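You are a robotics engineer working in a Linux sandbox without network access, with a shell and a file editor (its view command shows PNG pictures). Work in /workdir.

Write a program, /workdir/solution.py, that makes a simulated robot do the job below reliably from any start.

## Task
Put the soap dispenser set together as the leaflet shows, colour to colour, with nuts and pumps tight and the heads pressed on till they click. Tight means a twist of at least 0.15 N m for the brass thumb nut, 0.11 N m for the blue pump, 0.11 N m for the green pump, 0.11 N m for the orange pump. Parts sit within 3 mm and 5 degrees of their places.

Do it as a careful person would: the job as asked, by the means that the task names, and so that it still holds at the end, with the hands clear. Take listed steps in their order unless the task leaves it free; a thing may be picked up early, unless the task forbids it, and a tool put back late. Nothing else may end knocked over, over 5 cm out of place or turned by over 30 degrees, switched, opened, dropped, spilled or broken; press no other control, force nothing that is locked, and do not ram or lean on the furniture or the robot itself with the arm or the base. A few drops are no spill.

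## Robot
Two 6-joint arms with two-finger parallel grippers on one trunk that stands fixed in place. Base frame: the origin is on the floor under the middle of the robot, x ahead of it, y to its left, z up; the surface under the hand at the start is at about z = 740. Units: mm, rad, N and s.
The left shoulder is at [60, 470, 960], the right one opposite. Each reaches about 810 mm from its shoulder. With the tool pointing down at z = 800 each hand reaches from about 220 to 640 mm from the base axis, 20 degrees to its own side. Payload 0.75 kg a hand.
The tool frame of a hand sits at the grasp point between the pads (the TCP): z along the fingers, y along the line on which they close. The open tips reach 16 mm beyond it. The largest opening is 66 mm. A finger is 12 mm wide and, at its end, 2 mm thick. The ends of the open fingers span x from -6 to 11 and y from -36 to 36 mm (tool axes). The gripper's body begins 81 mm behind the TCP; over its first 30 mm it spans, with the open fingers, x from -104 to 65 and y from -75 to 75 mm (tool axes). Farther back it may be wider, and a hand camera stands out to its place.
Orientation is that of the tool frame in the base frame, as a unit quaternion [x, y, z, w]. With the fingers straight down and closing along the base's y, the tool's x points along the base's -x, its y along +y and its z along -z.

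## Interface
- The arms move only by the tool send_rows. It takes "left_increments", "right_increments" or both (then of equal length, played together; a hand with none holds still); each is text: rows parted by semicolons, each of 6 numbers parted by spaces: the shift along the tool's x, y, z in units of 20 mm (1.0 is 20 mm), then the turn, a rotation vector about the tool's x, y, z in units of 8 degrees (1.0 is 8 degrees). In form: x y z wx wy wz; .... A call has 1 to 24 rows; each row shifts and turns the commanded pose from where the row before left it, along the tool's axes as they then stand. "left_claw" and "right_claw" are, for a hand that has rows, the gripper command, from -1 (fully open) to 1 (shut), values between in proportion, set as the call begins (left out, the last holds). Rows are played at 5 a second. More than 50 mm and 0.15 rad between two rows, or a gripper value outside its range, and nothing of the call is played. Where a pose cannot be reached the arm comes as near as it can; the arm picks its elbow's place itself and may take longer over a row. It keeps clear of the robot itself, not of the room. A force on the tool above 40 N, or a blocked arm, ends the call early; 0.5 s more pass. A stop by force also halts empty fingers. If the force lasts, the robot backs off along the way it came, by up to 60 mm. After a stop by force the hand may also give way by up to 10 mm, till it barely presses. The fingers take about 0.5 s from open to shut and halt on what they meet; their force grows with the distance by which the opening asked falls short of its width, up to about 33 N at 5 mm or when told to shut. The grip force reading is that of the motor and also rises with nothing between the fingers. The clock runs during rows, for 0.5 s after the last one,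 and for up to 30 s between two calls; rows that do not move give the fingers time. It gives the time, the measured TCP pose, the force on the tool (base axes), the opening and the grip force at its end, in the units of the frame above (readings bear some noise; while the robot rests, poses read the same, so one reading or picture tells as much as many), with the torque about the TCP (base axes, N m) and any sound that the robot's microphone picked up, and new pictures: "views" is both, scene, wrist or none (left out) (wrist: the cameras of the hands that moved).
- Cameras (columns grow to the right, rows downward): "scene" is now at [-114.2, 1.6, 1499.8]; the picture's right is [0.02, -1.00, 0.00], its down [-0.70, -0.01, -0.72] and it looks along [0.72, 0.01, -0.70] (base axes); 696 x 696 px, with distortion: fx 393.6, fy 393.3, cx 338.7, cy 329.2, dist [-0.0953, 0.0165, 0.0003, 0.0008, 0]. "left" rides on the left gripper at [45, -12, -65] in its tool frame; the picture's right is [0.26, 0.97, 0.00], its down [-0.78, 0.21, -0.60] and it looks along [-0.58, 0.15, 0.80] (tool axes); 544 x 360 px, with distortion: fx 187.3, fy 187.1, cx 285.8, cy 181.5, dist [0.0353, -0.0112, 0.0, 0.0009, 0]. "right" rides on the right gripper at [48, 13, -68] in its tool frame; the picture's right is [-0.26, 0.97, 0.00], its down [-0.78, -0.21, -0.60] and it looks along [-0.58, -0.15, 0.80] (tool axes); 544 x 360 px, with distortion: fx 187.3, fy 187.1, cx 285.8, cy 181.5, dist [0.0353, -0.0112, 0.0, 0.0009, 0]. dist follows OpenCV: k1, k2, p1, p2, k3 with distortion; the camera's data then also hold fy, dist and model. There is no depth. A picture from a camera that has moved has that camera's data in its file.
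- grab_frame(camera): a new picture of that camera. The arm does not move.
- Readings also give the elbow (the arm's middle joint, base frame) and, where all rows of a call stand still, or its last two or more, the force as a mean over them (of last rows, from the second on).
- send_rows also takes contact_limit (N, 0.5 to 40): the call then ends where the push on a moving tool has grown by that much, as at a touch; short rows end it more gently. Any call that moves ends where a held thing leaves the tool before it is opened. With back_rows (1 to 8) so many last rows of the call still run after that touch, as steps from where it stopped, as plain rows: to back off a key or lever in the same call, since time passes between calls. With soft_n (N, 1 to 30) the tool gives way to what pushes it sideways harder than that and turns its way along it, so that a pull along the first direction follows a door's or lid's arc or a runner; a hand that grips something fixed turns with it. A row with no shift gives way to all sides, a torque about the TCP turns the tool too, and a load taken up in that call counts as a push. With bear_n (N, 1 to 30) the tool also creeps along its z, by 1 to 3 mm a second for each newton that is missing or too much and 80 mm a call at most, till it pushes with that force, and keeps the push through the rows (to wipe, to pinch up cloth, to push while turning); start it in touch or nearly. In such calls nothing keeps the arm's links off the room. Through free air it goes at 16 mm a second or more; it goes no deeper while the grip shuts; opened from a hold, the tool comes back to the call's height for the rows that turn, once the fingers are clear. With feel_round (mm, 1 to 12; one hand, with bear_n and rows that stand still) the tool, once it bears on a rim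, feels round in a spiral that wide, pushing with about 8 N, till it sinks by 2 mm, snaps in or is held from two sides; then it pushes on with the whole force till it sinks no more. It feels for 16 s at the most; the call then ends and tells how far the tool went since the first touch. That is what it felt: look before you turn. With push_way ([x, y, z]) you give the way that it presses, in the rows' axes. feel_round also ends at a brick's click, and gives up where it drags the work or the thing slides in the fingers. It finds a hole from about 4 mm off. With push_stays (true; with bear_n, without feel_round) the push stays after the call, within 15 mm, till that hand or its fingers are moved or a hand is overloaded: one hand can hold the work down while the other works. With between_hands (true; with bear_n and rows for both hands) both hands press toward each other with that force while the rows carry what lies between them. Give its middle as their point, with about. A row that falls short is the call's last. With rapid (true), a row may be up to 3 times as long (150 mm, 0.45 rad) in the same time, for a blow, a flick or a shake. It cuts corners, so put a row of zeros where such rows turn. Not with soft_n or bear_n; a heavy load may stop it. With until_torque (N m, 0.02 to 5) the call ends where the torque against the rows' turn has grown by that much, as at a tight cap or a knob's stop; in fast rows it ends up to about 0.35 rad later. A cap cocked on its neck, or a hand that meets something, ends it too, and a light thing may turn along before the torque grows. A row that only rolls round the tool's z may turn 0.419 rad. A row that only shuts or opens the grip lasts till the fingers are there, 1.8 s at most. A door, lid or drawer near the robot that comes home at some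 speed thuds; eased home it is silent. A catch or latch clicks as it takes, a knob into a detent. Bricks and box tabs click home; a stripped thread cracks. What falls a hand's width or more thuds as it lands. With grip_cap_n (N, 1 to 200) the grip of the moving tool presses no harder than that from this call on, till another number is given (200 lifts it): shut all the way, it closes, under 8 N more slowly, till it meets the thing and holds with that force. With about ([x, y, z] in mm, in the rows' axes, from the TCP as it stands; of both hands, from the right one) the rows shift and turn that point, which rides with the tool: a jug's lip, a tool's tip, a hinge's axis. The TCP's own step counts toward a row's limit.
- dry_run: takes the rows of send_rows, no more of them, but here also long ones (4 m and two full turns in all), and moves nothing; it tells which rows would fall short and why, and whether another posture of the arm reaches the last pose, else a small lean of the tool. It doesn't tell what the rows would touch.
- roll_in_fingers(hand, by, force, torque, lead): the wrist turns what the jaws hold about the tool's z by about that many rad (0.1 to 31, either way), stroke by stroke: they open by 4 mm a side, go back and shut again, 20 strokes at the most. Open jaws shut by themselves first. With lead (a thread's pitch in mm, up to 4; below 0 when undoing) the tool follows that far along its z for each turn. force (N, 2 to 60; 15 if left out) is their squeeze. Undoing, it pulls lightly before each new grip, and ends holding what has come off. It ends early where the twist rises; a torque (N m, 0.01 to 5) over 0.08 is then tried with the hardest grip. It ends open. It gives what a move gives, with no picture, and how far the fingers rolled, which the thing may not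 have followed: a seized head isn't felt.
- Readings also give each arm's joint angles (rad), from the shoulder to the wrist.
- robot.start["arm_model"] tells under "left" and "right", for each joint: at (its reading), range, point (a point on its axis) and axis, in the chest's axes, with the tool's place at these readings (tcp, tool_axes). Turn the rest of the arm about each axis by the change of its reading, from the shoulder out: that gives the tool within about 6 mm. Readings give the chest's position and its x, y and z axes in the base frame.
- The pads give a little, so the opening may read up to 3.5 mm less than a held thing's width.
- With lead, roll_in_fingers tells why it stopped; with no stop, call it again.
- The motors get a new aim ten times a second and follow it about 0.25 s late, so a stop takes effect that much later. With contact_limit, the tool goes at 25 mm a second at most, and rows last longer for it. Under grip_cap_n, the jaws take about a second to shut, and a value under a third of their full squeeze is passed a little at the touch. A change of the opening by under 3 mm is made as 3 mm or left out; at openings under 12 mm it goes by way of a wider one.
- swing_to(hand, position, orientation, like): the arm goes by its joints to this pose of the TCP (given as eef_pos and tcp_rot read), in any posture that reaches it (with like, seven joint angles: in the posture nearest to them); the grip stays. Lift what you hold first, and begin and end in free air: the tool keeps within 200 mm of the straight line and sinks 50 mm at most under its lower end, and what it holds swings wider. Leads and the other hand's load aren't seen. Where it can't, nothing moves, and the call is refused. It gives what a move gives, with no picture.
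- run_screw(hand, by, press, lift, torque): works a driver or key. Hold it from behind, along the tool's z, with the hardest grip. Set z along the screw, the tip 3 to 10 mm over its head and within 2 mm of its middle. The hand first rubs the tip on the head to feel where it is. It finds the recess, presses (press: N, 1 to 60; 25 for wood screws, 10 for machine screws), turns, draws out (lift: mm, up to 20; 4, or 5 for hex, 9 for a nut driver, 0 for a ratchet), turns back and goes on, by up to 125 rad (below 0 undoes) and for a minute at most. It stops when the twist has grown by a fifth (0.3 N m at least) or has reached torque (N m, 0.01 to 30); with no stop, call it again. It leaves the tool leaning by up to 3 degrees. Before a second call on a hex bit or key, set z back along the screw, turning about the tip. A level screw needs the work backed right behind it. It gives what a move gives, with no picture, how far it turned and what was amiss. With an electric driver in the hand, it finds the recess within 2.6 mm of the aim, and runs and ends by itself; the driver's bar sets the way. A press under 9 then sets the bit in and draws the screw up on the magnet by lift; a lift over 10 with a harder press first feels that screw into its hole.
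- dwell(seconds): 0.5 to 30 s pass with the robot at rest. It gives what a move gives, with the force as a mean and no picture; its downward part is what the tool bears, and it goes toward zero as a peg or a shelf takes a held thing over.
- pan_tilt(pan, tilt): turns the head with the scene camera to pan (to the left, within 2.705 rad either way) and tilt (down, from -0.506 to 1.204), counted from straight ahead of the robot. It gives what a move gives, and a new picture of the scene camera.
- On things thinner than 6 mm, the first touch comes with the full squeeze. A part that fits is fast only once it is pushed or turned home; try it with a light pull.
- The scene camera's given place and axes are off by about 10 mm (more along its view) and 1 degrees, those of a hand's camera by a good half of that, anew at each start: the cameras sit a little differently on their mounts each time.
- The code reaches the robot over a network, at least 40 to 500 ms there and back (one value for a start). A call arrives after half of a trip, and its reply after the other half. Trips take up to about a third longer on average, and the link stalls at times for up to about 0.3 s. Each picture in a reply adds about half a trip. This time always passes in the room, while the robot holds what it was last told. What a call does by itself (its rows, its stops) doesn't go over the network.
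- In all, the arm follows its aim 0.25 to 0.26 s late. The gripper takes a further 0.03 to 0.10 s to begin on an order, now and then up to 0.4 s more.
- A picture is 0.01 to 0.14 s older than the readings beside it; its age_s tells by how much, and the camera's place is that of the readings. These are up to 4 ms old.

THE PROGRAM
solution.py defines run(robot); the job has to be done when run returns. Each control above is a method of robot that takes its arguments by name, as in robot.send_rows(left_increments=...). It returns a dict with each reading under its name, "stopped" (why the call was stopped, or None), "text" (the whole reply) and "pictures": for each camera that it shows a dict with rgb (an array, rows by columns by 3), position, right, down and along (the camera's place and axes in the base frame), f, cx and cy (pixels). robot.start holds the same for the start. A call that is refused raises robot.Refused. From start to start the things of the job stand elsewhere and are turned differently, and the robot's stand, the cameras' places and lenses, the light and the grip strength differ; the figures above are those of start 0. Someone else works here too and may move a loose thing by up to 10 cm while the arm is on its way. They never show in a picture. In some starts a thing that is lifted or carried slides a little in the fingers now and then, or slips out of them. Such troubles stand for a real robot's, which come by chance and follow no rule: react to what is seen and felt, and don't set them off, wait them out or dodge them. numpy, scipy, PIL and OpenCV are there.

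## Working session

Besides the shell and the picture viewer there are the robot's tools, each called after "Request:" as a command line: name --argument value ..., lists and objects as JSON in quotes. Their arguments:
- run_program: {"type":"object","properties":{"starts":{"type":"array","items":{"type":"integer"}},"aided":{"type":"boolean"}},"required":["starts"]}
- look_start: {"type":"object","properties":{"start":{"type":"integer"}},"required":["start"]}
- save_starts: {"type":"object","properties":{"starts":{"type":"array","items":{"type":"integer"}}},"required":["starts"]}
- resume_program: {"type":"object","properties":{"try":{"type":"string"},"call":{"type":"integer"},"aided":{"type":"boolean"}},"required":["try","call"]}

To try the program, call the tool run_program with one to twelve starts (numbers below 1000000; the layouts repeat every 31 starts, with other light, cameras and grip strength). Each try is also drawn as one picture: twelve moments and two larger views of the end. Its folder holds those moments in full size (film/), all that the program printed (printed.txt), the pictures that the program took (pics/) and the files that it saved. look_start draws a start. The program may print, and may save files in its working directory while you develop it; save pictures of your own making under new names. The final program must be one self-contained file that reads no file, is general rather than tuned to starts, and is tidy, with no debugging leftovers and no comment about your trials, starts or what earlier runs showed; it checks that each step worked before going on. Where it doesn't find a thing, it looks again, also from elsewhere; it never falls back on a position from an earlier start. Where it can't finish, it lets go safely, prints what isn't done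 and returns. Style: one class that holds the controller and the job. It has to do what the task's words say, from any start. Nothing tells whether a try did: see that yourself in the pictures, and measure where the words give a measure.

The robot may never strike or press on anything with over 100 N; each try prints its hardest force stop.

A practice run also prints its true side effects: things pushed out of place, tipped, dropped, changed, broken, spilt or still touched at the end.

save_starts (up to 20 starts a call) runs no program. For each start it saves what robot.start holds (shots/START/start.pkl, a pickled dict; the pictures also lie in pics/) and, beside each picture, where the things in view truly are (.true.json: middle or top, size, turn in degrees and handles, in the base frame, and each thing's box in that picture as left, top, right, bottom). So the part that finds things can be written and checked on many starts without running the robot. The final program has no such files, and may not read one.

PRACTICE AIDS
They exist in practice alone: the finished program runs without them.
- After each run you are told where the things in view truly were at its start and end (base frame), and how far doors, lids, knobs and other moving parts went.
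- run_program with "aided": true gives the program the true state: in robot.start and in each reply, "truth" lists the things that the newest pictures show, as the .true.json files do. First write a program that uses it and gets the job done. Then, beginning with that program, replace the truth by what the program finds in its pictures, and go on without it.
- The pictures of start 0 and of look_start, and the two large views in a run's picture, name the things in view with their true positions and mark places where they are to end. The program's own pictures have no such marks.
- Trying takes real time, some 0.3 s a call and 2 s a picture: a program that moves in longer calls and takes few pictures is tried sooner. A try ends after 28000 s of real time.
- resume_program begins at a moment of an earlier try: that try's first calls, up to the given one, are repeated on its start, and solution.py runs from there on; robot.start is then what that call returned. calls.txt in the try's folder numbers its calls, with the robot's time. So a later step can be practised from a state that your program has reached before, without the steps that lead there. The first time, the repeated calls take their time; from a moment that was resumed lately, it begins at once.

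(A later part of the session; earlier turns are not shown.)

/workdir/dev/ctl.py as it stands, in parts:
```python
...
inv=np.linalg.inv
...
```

View /workdir/v/m.png

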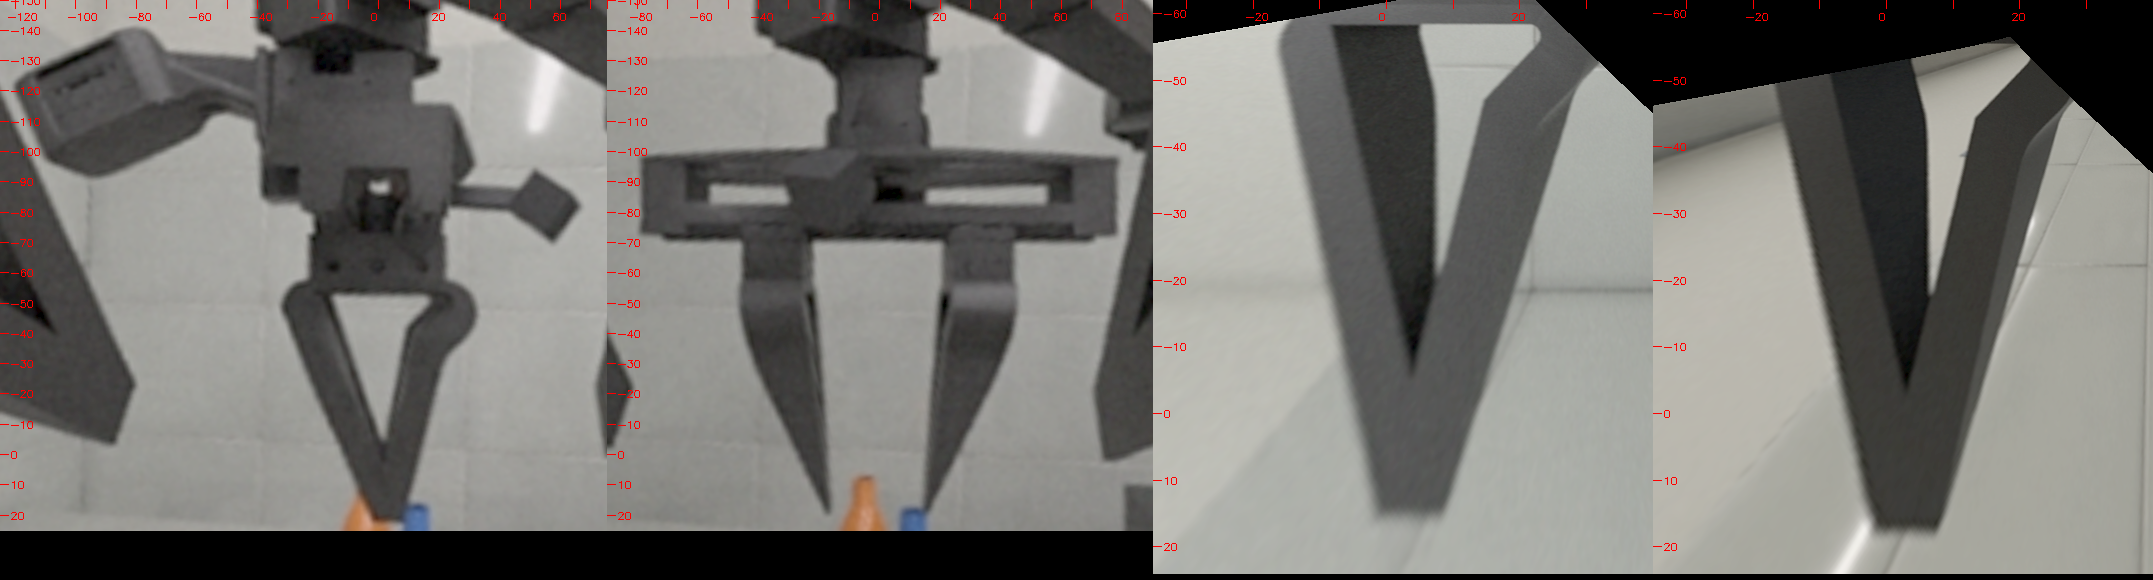

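```bash
cd /workdir; mkdir -p src
cat > src/a_geom.py <<'E'
"""Puts the soap dispenser set together with two arms.

The hands first calibrate their joints and cameras on the stand and survey the
table. Every part is then found again from close by, gripped, measured in the
fingers and fitted, in the leaflet's order: bottles, neck bar, nuts, pumps and
heads. Each step is checked by sight or touch before the next one begins.

Lengths are in mm, angles in rad unless a name says degrees. A pose is a 4 x 4
matrix in the base frame.
"""
from functools import lru_cache
from types import SimpleNamespace as Record

import cv2
import numpy as np
from scipy.ndimage import map_coordinates
from scipy.optimize import least_squares
from scipy.spatial import ConvexHull
from scipy.spatial.transform import Rotation

# ---------------------------------------------------------------- geometry

UP = np.array([0.0, 0.0, 1.0])


def rot_x(a):
    c, s = np.cos(a), np.sin(a)
    return np.array([[1, 0, 0], [0, c, -s], [0, s, c]])


def rot_y(a):
    c, s = np.cos(a), np.sin(a)
    return np.array([[c, 0, s], [0, 1, 0], [-s, 0, c]])


def rot_z(a):
    c, s = np.cos(a), np.sin(a)
    return np.array([[c, -s, 0], [s, c, 0], [0, 0, 1]])


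def pose(rotation=None, position=(0, 0, 0)):
    T = np.eye(4)
    if rotation is not None:
        T[:3, :3] = rotation
    T[:3, 3] = position
    return T


def inverse(T):
    return pose(T[:3, :3].T, -T[:3, :3].T @ T[:3, 3])


def apply(T, points):
    return np.asarray(points, float) @ T[:3, :3].T + T[:3, 3]


def shifted(T, by):
    return pose(T[:3, :3], T[:3, 3] + by)


def to_pose(v):
    """The pose of a shift and a rotation vector."""
    return pose(cv2.Rodrigues(np.array(v[3:6], float))[0], v[:3])


def to_vector(T):
    return np.r_[T[:3, 3], Rotation.from_matrix(T[:3, :3]).as_rotvec()]


def nudged(T, v):
    """T shifted and turned about its own origin, both in base axes."""
    return pose(to_pose(v)[:3, :3] @ T[:3, :3], T[:3, 3] + v[:3])


def turned_about(T, point, angle):
    """T turned about the vertical through a point."""
    return pose(rot_z(angle), point - rot_z(angle) @ point) @ T


def between(A, B, share):
    turn = to_vector(inverse(A) @ B)[3:] * share
    return pose(A[:3, :3] @ to_pose(np.r_[0, 0, 0, turn])[:3, :3],
                A[:3, 3] + share * (B[:3, 3] - A[:3, 3]))


def unit(v):
    return v / (np.linalg.norm(v, axis=-1, keepdims=True) + 1e-12)


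def wrap(angle, period=2 * np.pi):
    return (angle + period / 2) % period - period / 2


def heading(T):
    return np.arctan2(T[1, 0], T[0, 0])


def lean(T):
    """Degrees between a pose's z axis and the vertical."""
    return np.degrees(np.arccos(np.clip(T[2, 2], -1, 1)))


def tool_axes(azimuth, tilt, roll=0.0):
    """A tool that points down, tilted toward an azimuth and rolled about its z."""
    return rot_z(azimuth) @ rot_y(np.pi - tilt) @ rot_z(roll)


# -------------------------------------------------------------- kinematics

HANDS = ("left", "right")
OTHER = {"left": "right", "right": "left"}
MIRROR = {"left": -1.0, "right": 1.0}
SHOULDER = {"left": np.array([60.0, 470, 960]), "right": np.array([60.0, -470, 960])}
UPPER_ARM = np.array([60.0, 0, 300])
FOREARM, HAND_LENGTH = 300.0, 199.7
JOINT_LOW = np.array([-3.0, -1.7, 0.36, -2.95, -1.75, -2.97])
JOINT_HIGH = np.array([3.0, 1.17, 2.75, 2.95, 2.1, 2.97])


def links(hand, q):
    """Axes of the arm's links, with the elbow's and the wrist's place."""
    s = MIRROR[hand]
    waist = rot_z(s * q[0])
    upper = waist @ rot_y(q[1])
    fore = upper @ rot_y(q[2])
    rolled = fore @ rot_z(s * q[3])
    bent = rolled @ rot_y(q[4])
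    elbow = SHOULDER[hand] + upper @ UPPER_ARM
    return (upper, fore, rolled, bent, bent @ rot_z(s * q[5])), elbow, elbow + FOREARM * fore[:, 2]


def forward(hand, q):
    axes, _, wrist = links(hand, q)
    return pose(axes[4], wrist + HAND_LENGTH * axes[4][:, 2])


def joint_lines(hand, q):
    """A point on each joint's axis, and its direction."""
    (upper, fore, rolled, bent, _), elbow, wrist = links(hand, q)
    s = MIRROR[hand]
    return (np.array([SHOULDER[hand], SHOULDER[hand], elbow, wrist, wrist, wrist]),
            np.array([s * UP, upper[:, 1], upper[:, 1], s * fore[:, 2], rolled[:, 1], s * bent[:, 2]]))


def jacobian(hand, q, point):
    places, axes = joint_lines(hand, q)
    return np.vstack([np.cross(axes, point - places).T, axes.T])


def gravity_torque(hand, q):
    """N m that the arm's own weight puts on each joint."""
    (upper, fore, _, bent, tool), elbow, wrist = links(hand, q)
    places, axes = joint_lines(hand, q)
    torque = np.zeros(6)
    for joints, mass, centre in ((2, 0.79, SHOULDER[hand] + upper @ [21, 0, 206]),
                                 (3, 0.32, elbow + 106 * fore[:, 2]),
                                 (4, 0.41, elbow + 251 * fore[:, 2]),
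                                 (5, 0.12, wrist + 47 * bent[:, 2]),
                                 (6, 0.60, wrist + tool @ [-22, 0, 120])):
        arm = centre - places[:joints]
        torque[:joints] += 0.00981 * mass * (axes[:joints, 1] * arm[:, 0] - axes[:joints, 0] * arm[:, 1])
    return torque


def postures(hand, poses):
    """Joint angles for many tool poses, shaped (pose, wrist flip, joint); NaN where out of reach."""
    s, upper = MIRROR[hand], np.linalg.norm(UPPER_ARM)
    R = poses[:, :3, :3]
    wrist = poses[:, :3, 3] - HAND_LENGTH * R[:, :, 2] - SHOULDER[hand]
    azimuth = np.arctan2(wrist[:, 1], wrist[:, 0])
    cosine = ((wrist ** 2).sum(1) - upper ** 2 - FOREARM ** 2) / (2 * upper * FOREARM)
    bend = np.arccos(np.clip(cosine, -1, 1))
    pitch = (np.arctan2(np.hypot(wrist[:, 0], wrist[:, 1]), wrist[:, 2])
             - np.arctan2(FOREARM * np.sin(bend), upper + FOREARM * np.cos(bend)))
    kink = np.arctan2(UPPER_ARM[0], UPPER_ARM[2])
    ca, sa, cp, sp = np.cos(azimuth), np.sin(azimuth), np.cos(pitch + bend), np.sin(pitch + bend)
    M = np.array([[ca * cp, sa * cp, -sp], [-sa, ca, 0 * sa], [ca * sp, sa * sp, cp]]).transpose(2, 0, 1) @ R
    q = np.stack([np.stack([s * azimuth, pitch - kink, bend + kink,
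                            s * np.arctan2(f * M[:, 1, 2], f * M[:, 0, 2]),
                            f * np.arccos(np.clip(M[:, 2, 2], -1, 1)),
                            s * np.arctan2(f * M[:, 2, 1], -f * M[:, 2, 0])], 1) for f in (1, -1)], 1)
    q[((q < JOINT_LOW) | (q > JOINT_HIGH)).any(2)] = np.nan
    return q


# ------------------------------------------------------------ convex pieces

def convex(points, colour):
    """A convex piece: corners, face planes, and edges with the faces on either side."""
    points = np.asarray(points, float)
    hull = ConvexHull(points)
    face, k = np.nonzero(hull.neighbors > np.arange(len(hull.neighbors))[:, None])
    near, far = hull.equations[face], hull.equations[hull.neighbors[face, k]]
    sharp = (near[:, :3] * far[:, :3]).sum(1) < 0.99999
    corners = points[hull.vertices]
    centre = (corners.min(0) + corners.max(0)) / 2
    return Record(corners=corners, colour=colour, planes=np.unique(hull.equations.round(5), axis=0),
                  start=points[hull.simplices[face, (k + 1) % 3]][sharp],
                  end=points[hull.simplices[face, (k + 2) % 3]][sharp],
                  near=near[sharp], far=far[sharp], centre=centre,
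                  radius=np.linalg.norm(corners - centre, axis=1).max())


def box(x, y, z, colour):
    return convex([(a, b, c) for a in x for b in y for c in z], colour)


def ring(rx, ry, z, centre=(0, 0), sides=24):
    a = np.arange(sides) * 2 * np.pi / sides
    return np.c_[centre[0] + rx * np.cos(a), centre[1] + ry * np.sin(a), np.full(sides, float(z))]


def lathe(profile, colour, centre=(0, 0), sides=24):
    """A piece about the z axis from rows of (z, radius) or (z, x radius, y radius)."""
    grow = 2 / (1 + np.cos(np.pi / sides))
    return convex(np.vstack([ring(grow * row[1], grow * row[-1], row[0], centre, sides)
                             for row in profile]), colour)


def along_edges(start, end, spacing):
    """Points along line segments, with the number of the segment that each lies on."""
    length = np.linalg.norm(end - start, axis=1)
    reach = np.r_[0, np.cumsum(length)]
    at = np.arange(spacing / 2, reach[-1], spacing)
    index = np.searchsorted(reach, at) - 1
    share = (at - reach[index]) / length[index]
    return start[index] + share[:, None] * (end - start)[index], index


def distance_to(piece, points):
    """How far points lie outside a piece; a little short off its corners."""
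    return (points @ piece.planes[:, :3].T + piece.planes[:, 3]).max(-1)


def pierces(piece, eye, points, limit=1.0, margin=0.0):
    """Which rays from the eye to the points meet the piece before that share of their length."""
    rays = points - eye
    hit = np.zeros(len(points), bool)
    near = np.linalg.norm(np.cross(unit(rays), piece.centre - eye), axis=1) < piece.radius + abs(margin)
    if near.any():
        slope = rays[near] @ piece.planes[:, :3].T + 1e-12
        t = (margin - piece.planes[:, :3] @ eye - piece.planes[:, 3]) / slope
        enter, leave = np.where(slope < 0, t, 0).max(1), np.where(slope > 0, t, np.inf).min(1)
        hit[near] = (enter < leave) & (enter < limit)
    return hit


E
cat > src/c_vision.py <<'E'
# ----------------------------------------------------------------- pictures

CHROMA = {"blue": (-0.75, -0.25, 1.0), "green": (-0.7, 1.0, -0.3), "orange": (1.0, -0.6, -0.4),
          "brass": (0.4, 0.6, -1.0), "wood": (1.0, 0.0, -1.0), "white": (0.33, 0.33, 0.33),
          "metal": (0.33, 0.33, 0.33), "dark": (-0.33, -0.33, -0.33)}
HUES = {"blue": (200, 240, 0.45), "green": (105, 165, 0.33), "orange": (8, 29, 0.62),
        "brass": (36, 56, 0.55), "wood": (22, 42, 0.25)}


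def new_view(picture, T):
    """A picture with its lens and pose; colours are scaled so that the table is grey 128."""
    rgb = picture["rgb"].astype(np.float32)
    pixels = rgb[::3, ::3].reshape(-1, 3)
    light = pixels.mean(1)
    pixels = pixels[light > 0.7 * np.percentile(light, 85)]
    return Record(rgb=rgb * (128 / np.median(pixels, 0)), T=T, lens=np.array(picture["dist"], float),
                  K=np.array([[picture["f"], 0, picture["cx"]], [0, picture["fy"], picture["cy"]], [0, 0, 1]]),
                  hidden=np.zeros(rgb.shape[:2], np.uint8), layers={})


def layer(view, colour):
    """A picture that is high inside things of a colour."""
    if colour not in view.layers:
        view.layers[colour] = view.rgb @ np.array(CHROMA[colour], np.float32)
    return view.layers[colour]


def colour_mask(view, colour):
    if ("mask", colour) not in view.layers:
        if "hsv" not in view.layers:
            view.layers["hsv"] = cv2.cvtColor(cv2.GaussianBlur(view.rgb, (0, 0), 0.6), cv2.COLOR_RGB2HSV)
        hue, saturation, value = cv2.split(view.layers["hsv"])
        low, high, vivid = HUES[colour]
        view.layers["mask", colour] = ((hue > low) & (hue < high) & (saturation > vivid)
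                                       & (saturation * value > 20)).astype(np.uint8)
    return view.layers["mask", colour]


def project(view, points, T=None):
    """Pixels of points that are given in the frame T (the base frame if left out)."""
    seen = apply(inverse(view.T) if T is None else inverse(view.T) @ T, points)
    return to_pixels(view, seen)


def to_pixels(view, seen):
    depth = np.maximum(seen[..., 2], 1e-2)
    x, y = seen[..., 0] / depth, seen[..., 1] / depth
    k1, k2, p1, p2 = view.lens[:4]
    r = np.minimum(x * x + y * y, 3.6)
    gain = 1 + k1 * r + k2 * r * r + p1 * 2 * np.clip(y, -2, 2) + p2 * 2 * np.clip(x, -2, 2)
    return np.stack([view.K[0, 0] * (x * gain + p2 * r) + view.K[0, 2],
                     view.K[1, 1] * (y * gain + p1 * r) + view.K[1, 2]], -1).clip(-9000, 9000)


def on_level(view, pixel, height):
    """Where the ray through a pixel meets a level plane; None if it looks above it."""
    x, y = cv2.undistortPoints(np.array([[pixel]], float), view.K, view.lens)[0, 0]
    ray = view.T[:3, :3] @ [x, y, 1]
    scale = (height - view.T[2, 3]) / ray[2]
    return view.T[:3, 3] + scale * ray if scale > 0 else None


def sample(image, pixels, order=1):
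    return map_coordinates(image, [pixels[..., 1], pixels[..., 0]], order=order, mode="nearest")


def in_sight(view, pixels, border=3):
    height, width = view.hidden.shape
    return ((pixels > border).all(-1) & (pixels < [width - 1 - border, height - 1 - border]).all(-1)
            & (sample(view.hidden, pixels, 0) == 0))


def paint(image, view, pieces, T, value=1, origin=(0, 0)):
    """Fills the outlines of pieces into an image whose corner lies at a pixel of the view."""
    relative = inverse(view.T) @ T
    for piece in pieces:
        points = piece.corners
        if piece.radius > 25:
            points = np.vstack([points, along_edges(piece.start, piece.end, 4.0)[0]])
        seen = apply(relative, points)
        seen = seen[seen[:, 2] > 3]
        if len(seen) > 2:
            outline = cv2.convexHull(((to_pixels(view, seen) - origin) * 16).astype(np.int32))
            cv2.fillConvexPoly(image, outline, value, shift=4)
    return image


def unobstructed(view, points, blockers, margin=1.0):
    """Which points of the base frame the camera sees past these things."""
    free = np.ones(len(points), bool)
    for thing in blockers:
        back = inverse(thing.T)
        eye, local = apply(back, view.T[:3, 3]), apply(back, points)
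        for piece in thing.shape.pieces:
            free &= ~pierces(piece, eye, local, 0.995, margin)
    return free


def outline(view, shape, T, blockers=(), spacing=2.5):
    """The visible outline of a shape: points in its frame, their outward normals in the picture, colours."""
    eye = apply(inverse(T), view.T[:3, 3])
    found = []
    for piece in shape.pieces:
        rim = (piece.near[:, :3] @ eye + piece.near[:, 3] > 0) != (piece.far[:, :3] @ eye + piece.far[:, 3] > 0)
        if piece.colour is None or not rim.any():
            continue
        step = spacing * max(np.linalg.norm(piece.centre - eye), 60) / view.K[0, 0]
        points, edge = along_edges(piece.start[rim], piece.end[rim], step)
        across = unit(np.cross((piece.end - piece.start)[rim][edge], points - eye))
        across *= np.sign((across * (points - piece.centre)).sum(1))[:, None]
        keep = np.ones(len(points), bool)
        for other in shape.pieces:
            if other is not piece:
                alike = other.colour == piece.colour
                keep &= ~pierces(other, eye, points, 9.0 if alike else 0.998, 0.3)
        found.append((points[keep], (piece.end - piece.start)[rim][edge][keep], across[keep],
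                      np.full(keep.sum(), piece.colour, object)))
    for x, y, z, radius in shape.holes if eye[2] > 0 else ():
        across = ring(1, 1, 0, sides=int(8 + 1.5 * radius))
        found.append(((x, y, z) + radius * across, np.cross(UP, across), across, np.full(len(across), "metal", object)))
    points, tangents, across, colours = (np.concatenate(part) for part in zip(*found))
    pixels = project(view, points, T)
    normals = unit((project(view, points + 0.2 * unit(tangents), T) - pixels) @ [[0, 1], [-1, 0]])
    normals *= np.sign((normals * (project(view, points + 0.2 * across, T) - pixels)).sum(1))[:, None]
    keep = in_sight(view, pixels) & (apply(inverse(view.T) @ T, points)[:, 2] > 10)
    keep[keep] = unobstructed(view, apply(T, points[keep]), blockers)
    return points[keep], pixels[keep], normals[keep], colours[keep]


def match_edges(view, shape, T, reach, blockers=()):
    """Pairs the outline with the nearest fitting edges of the picture, up to reach pixels away."""
    points, pixels, normals, colours = outline(view, shape, T, blockers)
    steps = np.arange(-reach - 1.5, reach + 1.6, 0.5)
    lines = pixels[:, None] + steps[:, None] * normals[:, None]
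    sideways = (normals @ [[0, 1], [-1, 0]])[:, None]
    fall = np.zeros((len(points), len(steps) - 4))
    for colour in set(colours):
        mine = colours == colour
        profile = sum(sample(layer(view, colour), lines[mine] + k * sideways[mine]) for k in (-0.8, 0, 0.8)) / 3
        drop = profile[:, :-4] - profile[:, 4:]
        if colour == "dark":
            drop *= profile[:, :-4] > -75
        fall[mine] = np.abs(drop) if colour == "metal" else drop
    steps = steps[2:-2]
    peak = (fall[:, 1:-1] >= fall[:, :-2]) & (fall[:, 1:-1] > fall[:, 2:])
    best = 1 + np.argmax(peak * fall[:, 1:-1] * (1 - 0.6 * (steps[1:-1] / (reach + 0.5)) ** 2), 1)
    row = np.arange(len(best))
    before, top, after = fall[row, best - 1], fall[row, best], fall[row, best + 1]
    offset = steps[best] + 0.25 * np.clip((before - after) / (before - 2 * top + after - 1e-9), -1, 1)
    edges = pixels + offset[:, None] * normals
    weight = np.clip((top - 5) / 15, 0, 1) * peak[row, best - 1] * in_sight(view, edges)
    return Record(view=view, points=points, normals=normals, edges=edges, weight=weight,
                  offset=offset, colours=colours)


def edge_gaps(match, relative):
    """Weighted pixel gaps between matched edges and the outline at a pose in the camera's frame."""
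    pixels = to_pixels(match.view, apply(relative, match.points))
    return match.weight * ((pixels - match.edges) * match.normals).sum(1)


def robust_fit(gaps, guess, mean, spread, tolerance, rounds=3):
    """Gauss-Newton on pixel gaps with a prior; outliers count less. Gives values and their spread."""
    x = np.array(guess, float)
    for _ in range(rounds):
        r = gaps(x)
        J = np.stack([(gaps(x + 1e-3 * step) - r) / 1e-3 for step in np.diag(spread)], 1)
        w = 1.5 / (1 + (r / tolerance) ** 2) ** 2 / max(tolerance, 0.8) ** 2
        normal = J.T @ (J * w[:, None]) + np.eye(len(x))
        x -= spread * np.linalg.solve(normal, J.T @ (w * r) + (x - mean) / spread)
    return x, spread * np.sqrt(np.diag(np.linalg.inv(normal)))


def fit_shape(views, shape, place, spread, reaches=(6, 4, 3, 2), blockers=()):
    """Fits the pose place(x) of a shape to pictures; x is near zero, within about its spread."""
    spread = np.array(spread, float)
    x = zero = np.zeros(len(spread))
    for reach in reaches:
        matches = [match_edges(view, shape, place(x), reach, blockers) for view in views]
        backs = [inverse(view.T) for view in views]

        def gaps(values):
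            T = place(values)
            return np.concatenate([edge_gaps(m, back @ T) for m, back in zip(matches, backs)])

        x, doubt = robust_fit(gaps, x, zero, spread, 0.35 * reach + 0.3)
    hits = np.concatenate([m.weight * (np.abs(m.offset) < 1.2) for m in matches])
    return Record(T=place(x), x=x, doubt=doubt, support=hits.sum(), share=hits.sum() / max(len(hits), 1))


E
cat > dev/fitshape.py <<'E'
import pickle,sys
exec(open('/workdir/src/a_geom.py').read()); exec(open('/workdir/src/c_vision.py').read())
np.set_printoptions(suppress=True,linewidth=170,precision=2)
def load(run): return pickle.load(open('/workdir/runs/'+run+'/log.pkl','rb'))
def views(L,tag):
    out=[]
    for d in L:
        if d['tag']==tag:
            for h,p in d['pictures'].items():
                if h!='scene': v=new_view(p,p['T']); v.h=h; v.d=d; out.append(v)
    return out
def S(*p,holes=()): return Record(pieces=list(p),holes=holes)
def fitparams(items,x0,spread,reaches=(6,4,3,2,2)):
    """items(x)-> list of (view,shape,T); numeric refit by re-deriving outline"""
    x=np.array(x0,float); spread=np.array(spread,float)
    for reach in reaches:
        ms=[match_edges(v,s,T,reach) for v,s,T in items(x)]
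        def gaps(x):
            out=[]
            for m,(v,s,T) in zip(ms,items(x)):
                g=np.zeros(len(m.points))
                for k,pc in enumerate(s.pieces):
                    if not hasattr(m,'own'): m.own=np.argmin([np.abs(distance_to(p,m.points)) for p in s.pieces],0); 
                    sel=m.own==k
                    if not sel.any(): continue
                    # support function of the piece along the normal of the plane through eye and the edge tangent
                    tg=m.normals[sel]@[[0,1],[-1,0]]
                    un=lambda e:np.c_[cv2.undistortPoints(e[:,None],v.K,v.lens)[:,0],np.ones(len(e))]
                    n=unit(np.cross(un(m.edges[sel]),un(m.edges[sel]+tg))); n*=np.sign((n*un(m.edges[sel]+m.normals[sel])).sum(1))[:,None]
                    c=apply(inverse(v.T)@T,pc.corners); g[sel]=(n@c.T).max(1)/np.linalg.norm(apply(inverse(v.T)@T,m.points[sel]),axis=1)*v.K[0,0]
                out.append(g*m.weight)
            return np.concatenate(out)
        x,sd=robust_fit(gaps,x,np.array(x0,float),spread,.35*reach+.2)
    print('med',np.median(np.abs(gaps(x))).round(2)); return x,sd
def draw(v,s,T,scale=3,pad=15,size=None):
    P,px,n,c=outline(v,s,T,spacing=2); im=(255*(v.rgb[...,::-1].clip(0,255)/255)**.8).astype('uint8')
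    if not len(px): return np.zeros((10,10,3),'uint8')
    a=np.maximum(px.min(0)-pad,0).astype(int); b=(px.max(0)+pad).astype(int); im=im[a[1]:b[1],a[0]:b[0]]
    if size: scale=size/max(im.shape[:2])
    im=cv2.resize(im,None,fx=scale,fy=scale,interpolation=cv2.INTER_CUBIC)
    for p in ((px-a+.5)*scale-.5).round().astype(int): cv2.circle(im,tuple(map(int,p)),0,(255,0,255),-1)
    return im
def grid(ims,n,out='/workdir/v/m.png'):
    ims=list(ims); h=max(i.shape[0] for i in ims); w=max(i.shape[1] for i in ims)
    ims=[np.pad(i,((0,h-i.shape[0]),(0,w-i.shape[1]),(0,0))) for i in ims]; ims+=[ims[0]*0]*(-len(ims)%n)
    cv2.imwrite(out,np.vstack([np.hstack(ims[i:i+n]) for i in range(0,len(ims),n)]))
E
cd dev; cat > f1.py <<'E'
from fitshape import *
V=[(s,v) for s in (2,3) for v in views(load(f'007_start{s}'),'gap') if v.d['gap'][v.h]>30]
def finger(p,gap):
    zt,xa,xb,yi,yo,xc,xd,yi2,yo2=p
    return [convex([(x,s*(gap/2+y),z) for z,xs,ys in ((zt,(xa,xb),(yi,yo)),(-30,(xc,xd),(yi2,yo2))) for x in xs for y in ys],'dark') for s in (1,-1)]
keys=sorted({(s,v.h) for s,v in V})
for s,v in V:
    v.T=v.d['mount'][v.h]
    g=v.d['gap'][v.h]/2
    paint(v.hidden,v,[box((-40,42),(k*(g-3),k*(g+35)),(-62,-24),None) for k in(1,-1)][:0]+[box((10,38),(k*(g+1),k*(g+28)),(-60,-36),None) for k in (1,-1)]+[box((-30,30),(k*(g),k*(g+28)),(-60,-29),None) for k in (1,-1)],np.eye(4))
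def items(x): return [(v,S(*finger(x[:9],v.d['gap'][v.h])),pose(None,-x[9+3*keys.index((s,v.h)):][:3])) for s,v in V]
x,sd=fitparams(items,[16,-1.5,9,0,2,-17,20,3,21]+[0]*12,[2]*9+[.5]*12,(10,8,6,4,3,2,2))
print(x[:9],sd[:9]); print(keys,x[9:].reshape(-1,3))
grid([draw(*it,size=420) for it in items(x)[::2]],3)
E
python3 f1.py
```

```text
med 0.17
[ 16.88  -0.12   5.02   0.22   2.   -16.63  20.08   3.11  23.9 ] [0.38 0.43 0.63 0.1  2.   0.33 0.31 0.1  0.92]
[(2, 'left'), (2, 'right'), (3, 'left'), (3, 'right')] [[ 0.04 -0.21  0.26]
 [ 0.51 -0.16 -0.7 ]
 [-0.43 -0.    0.86]
 [ 0.16 -0.05 -0.44]]
```

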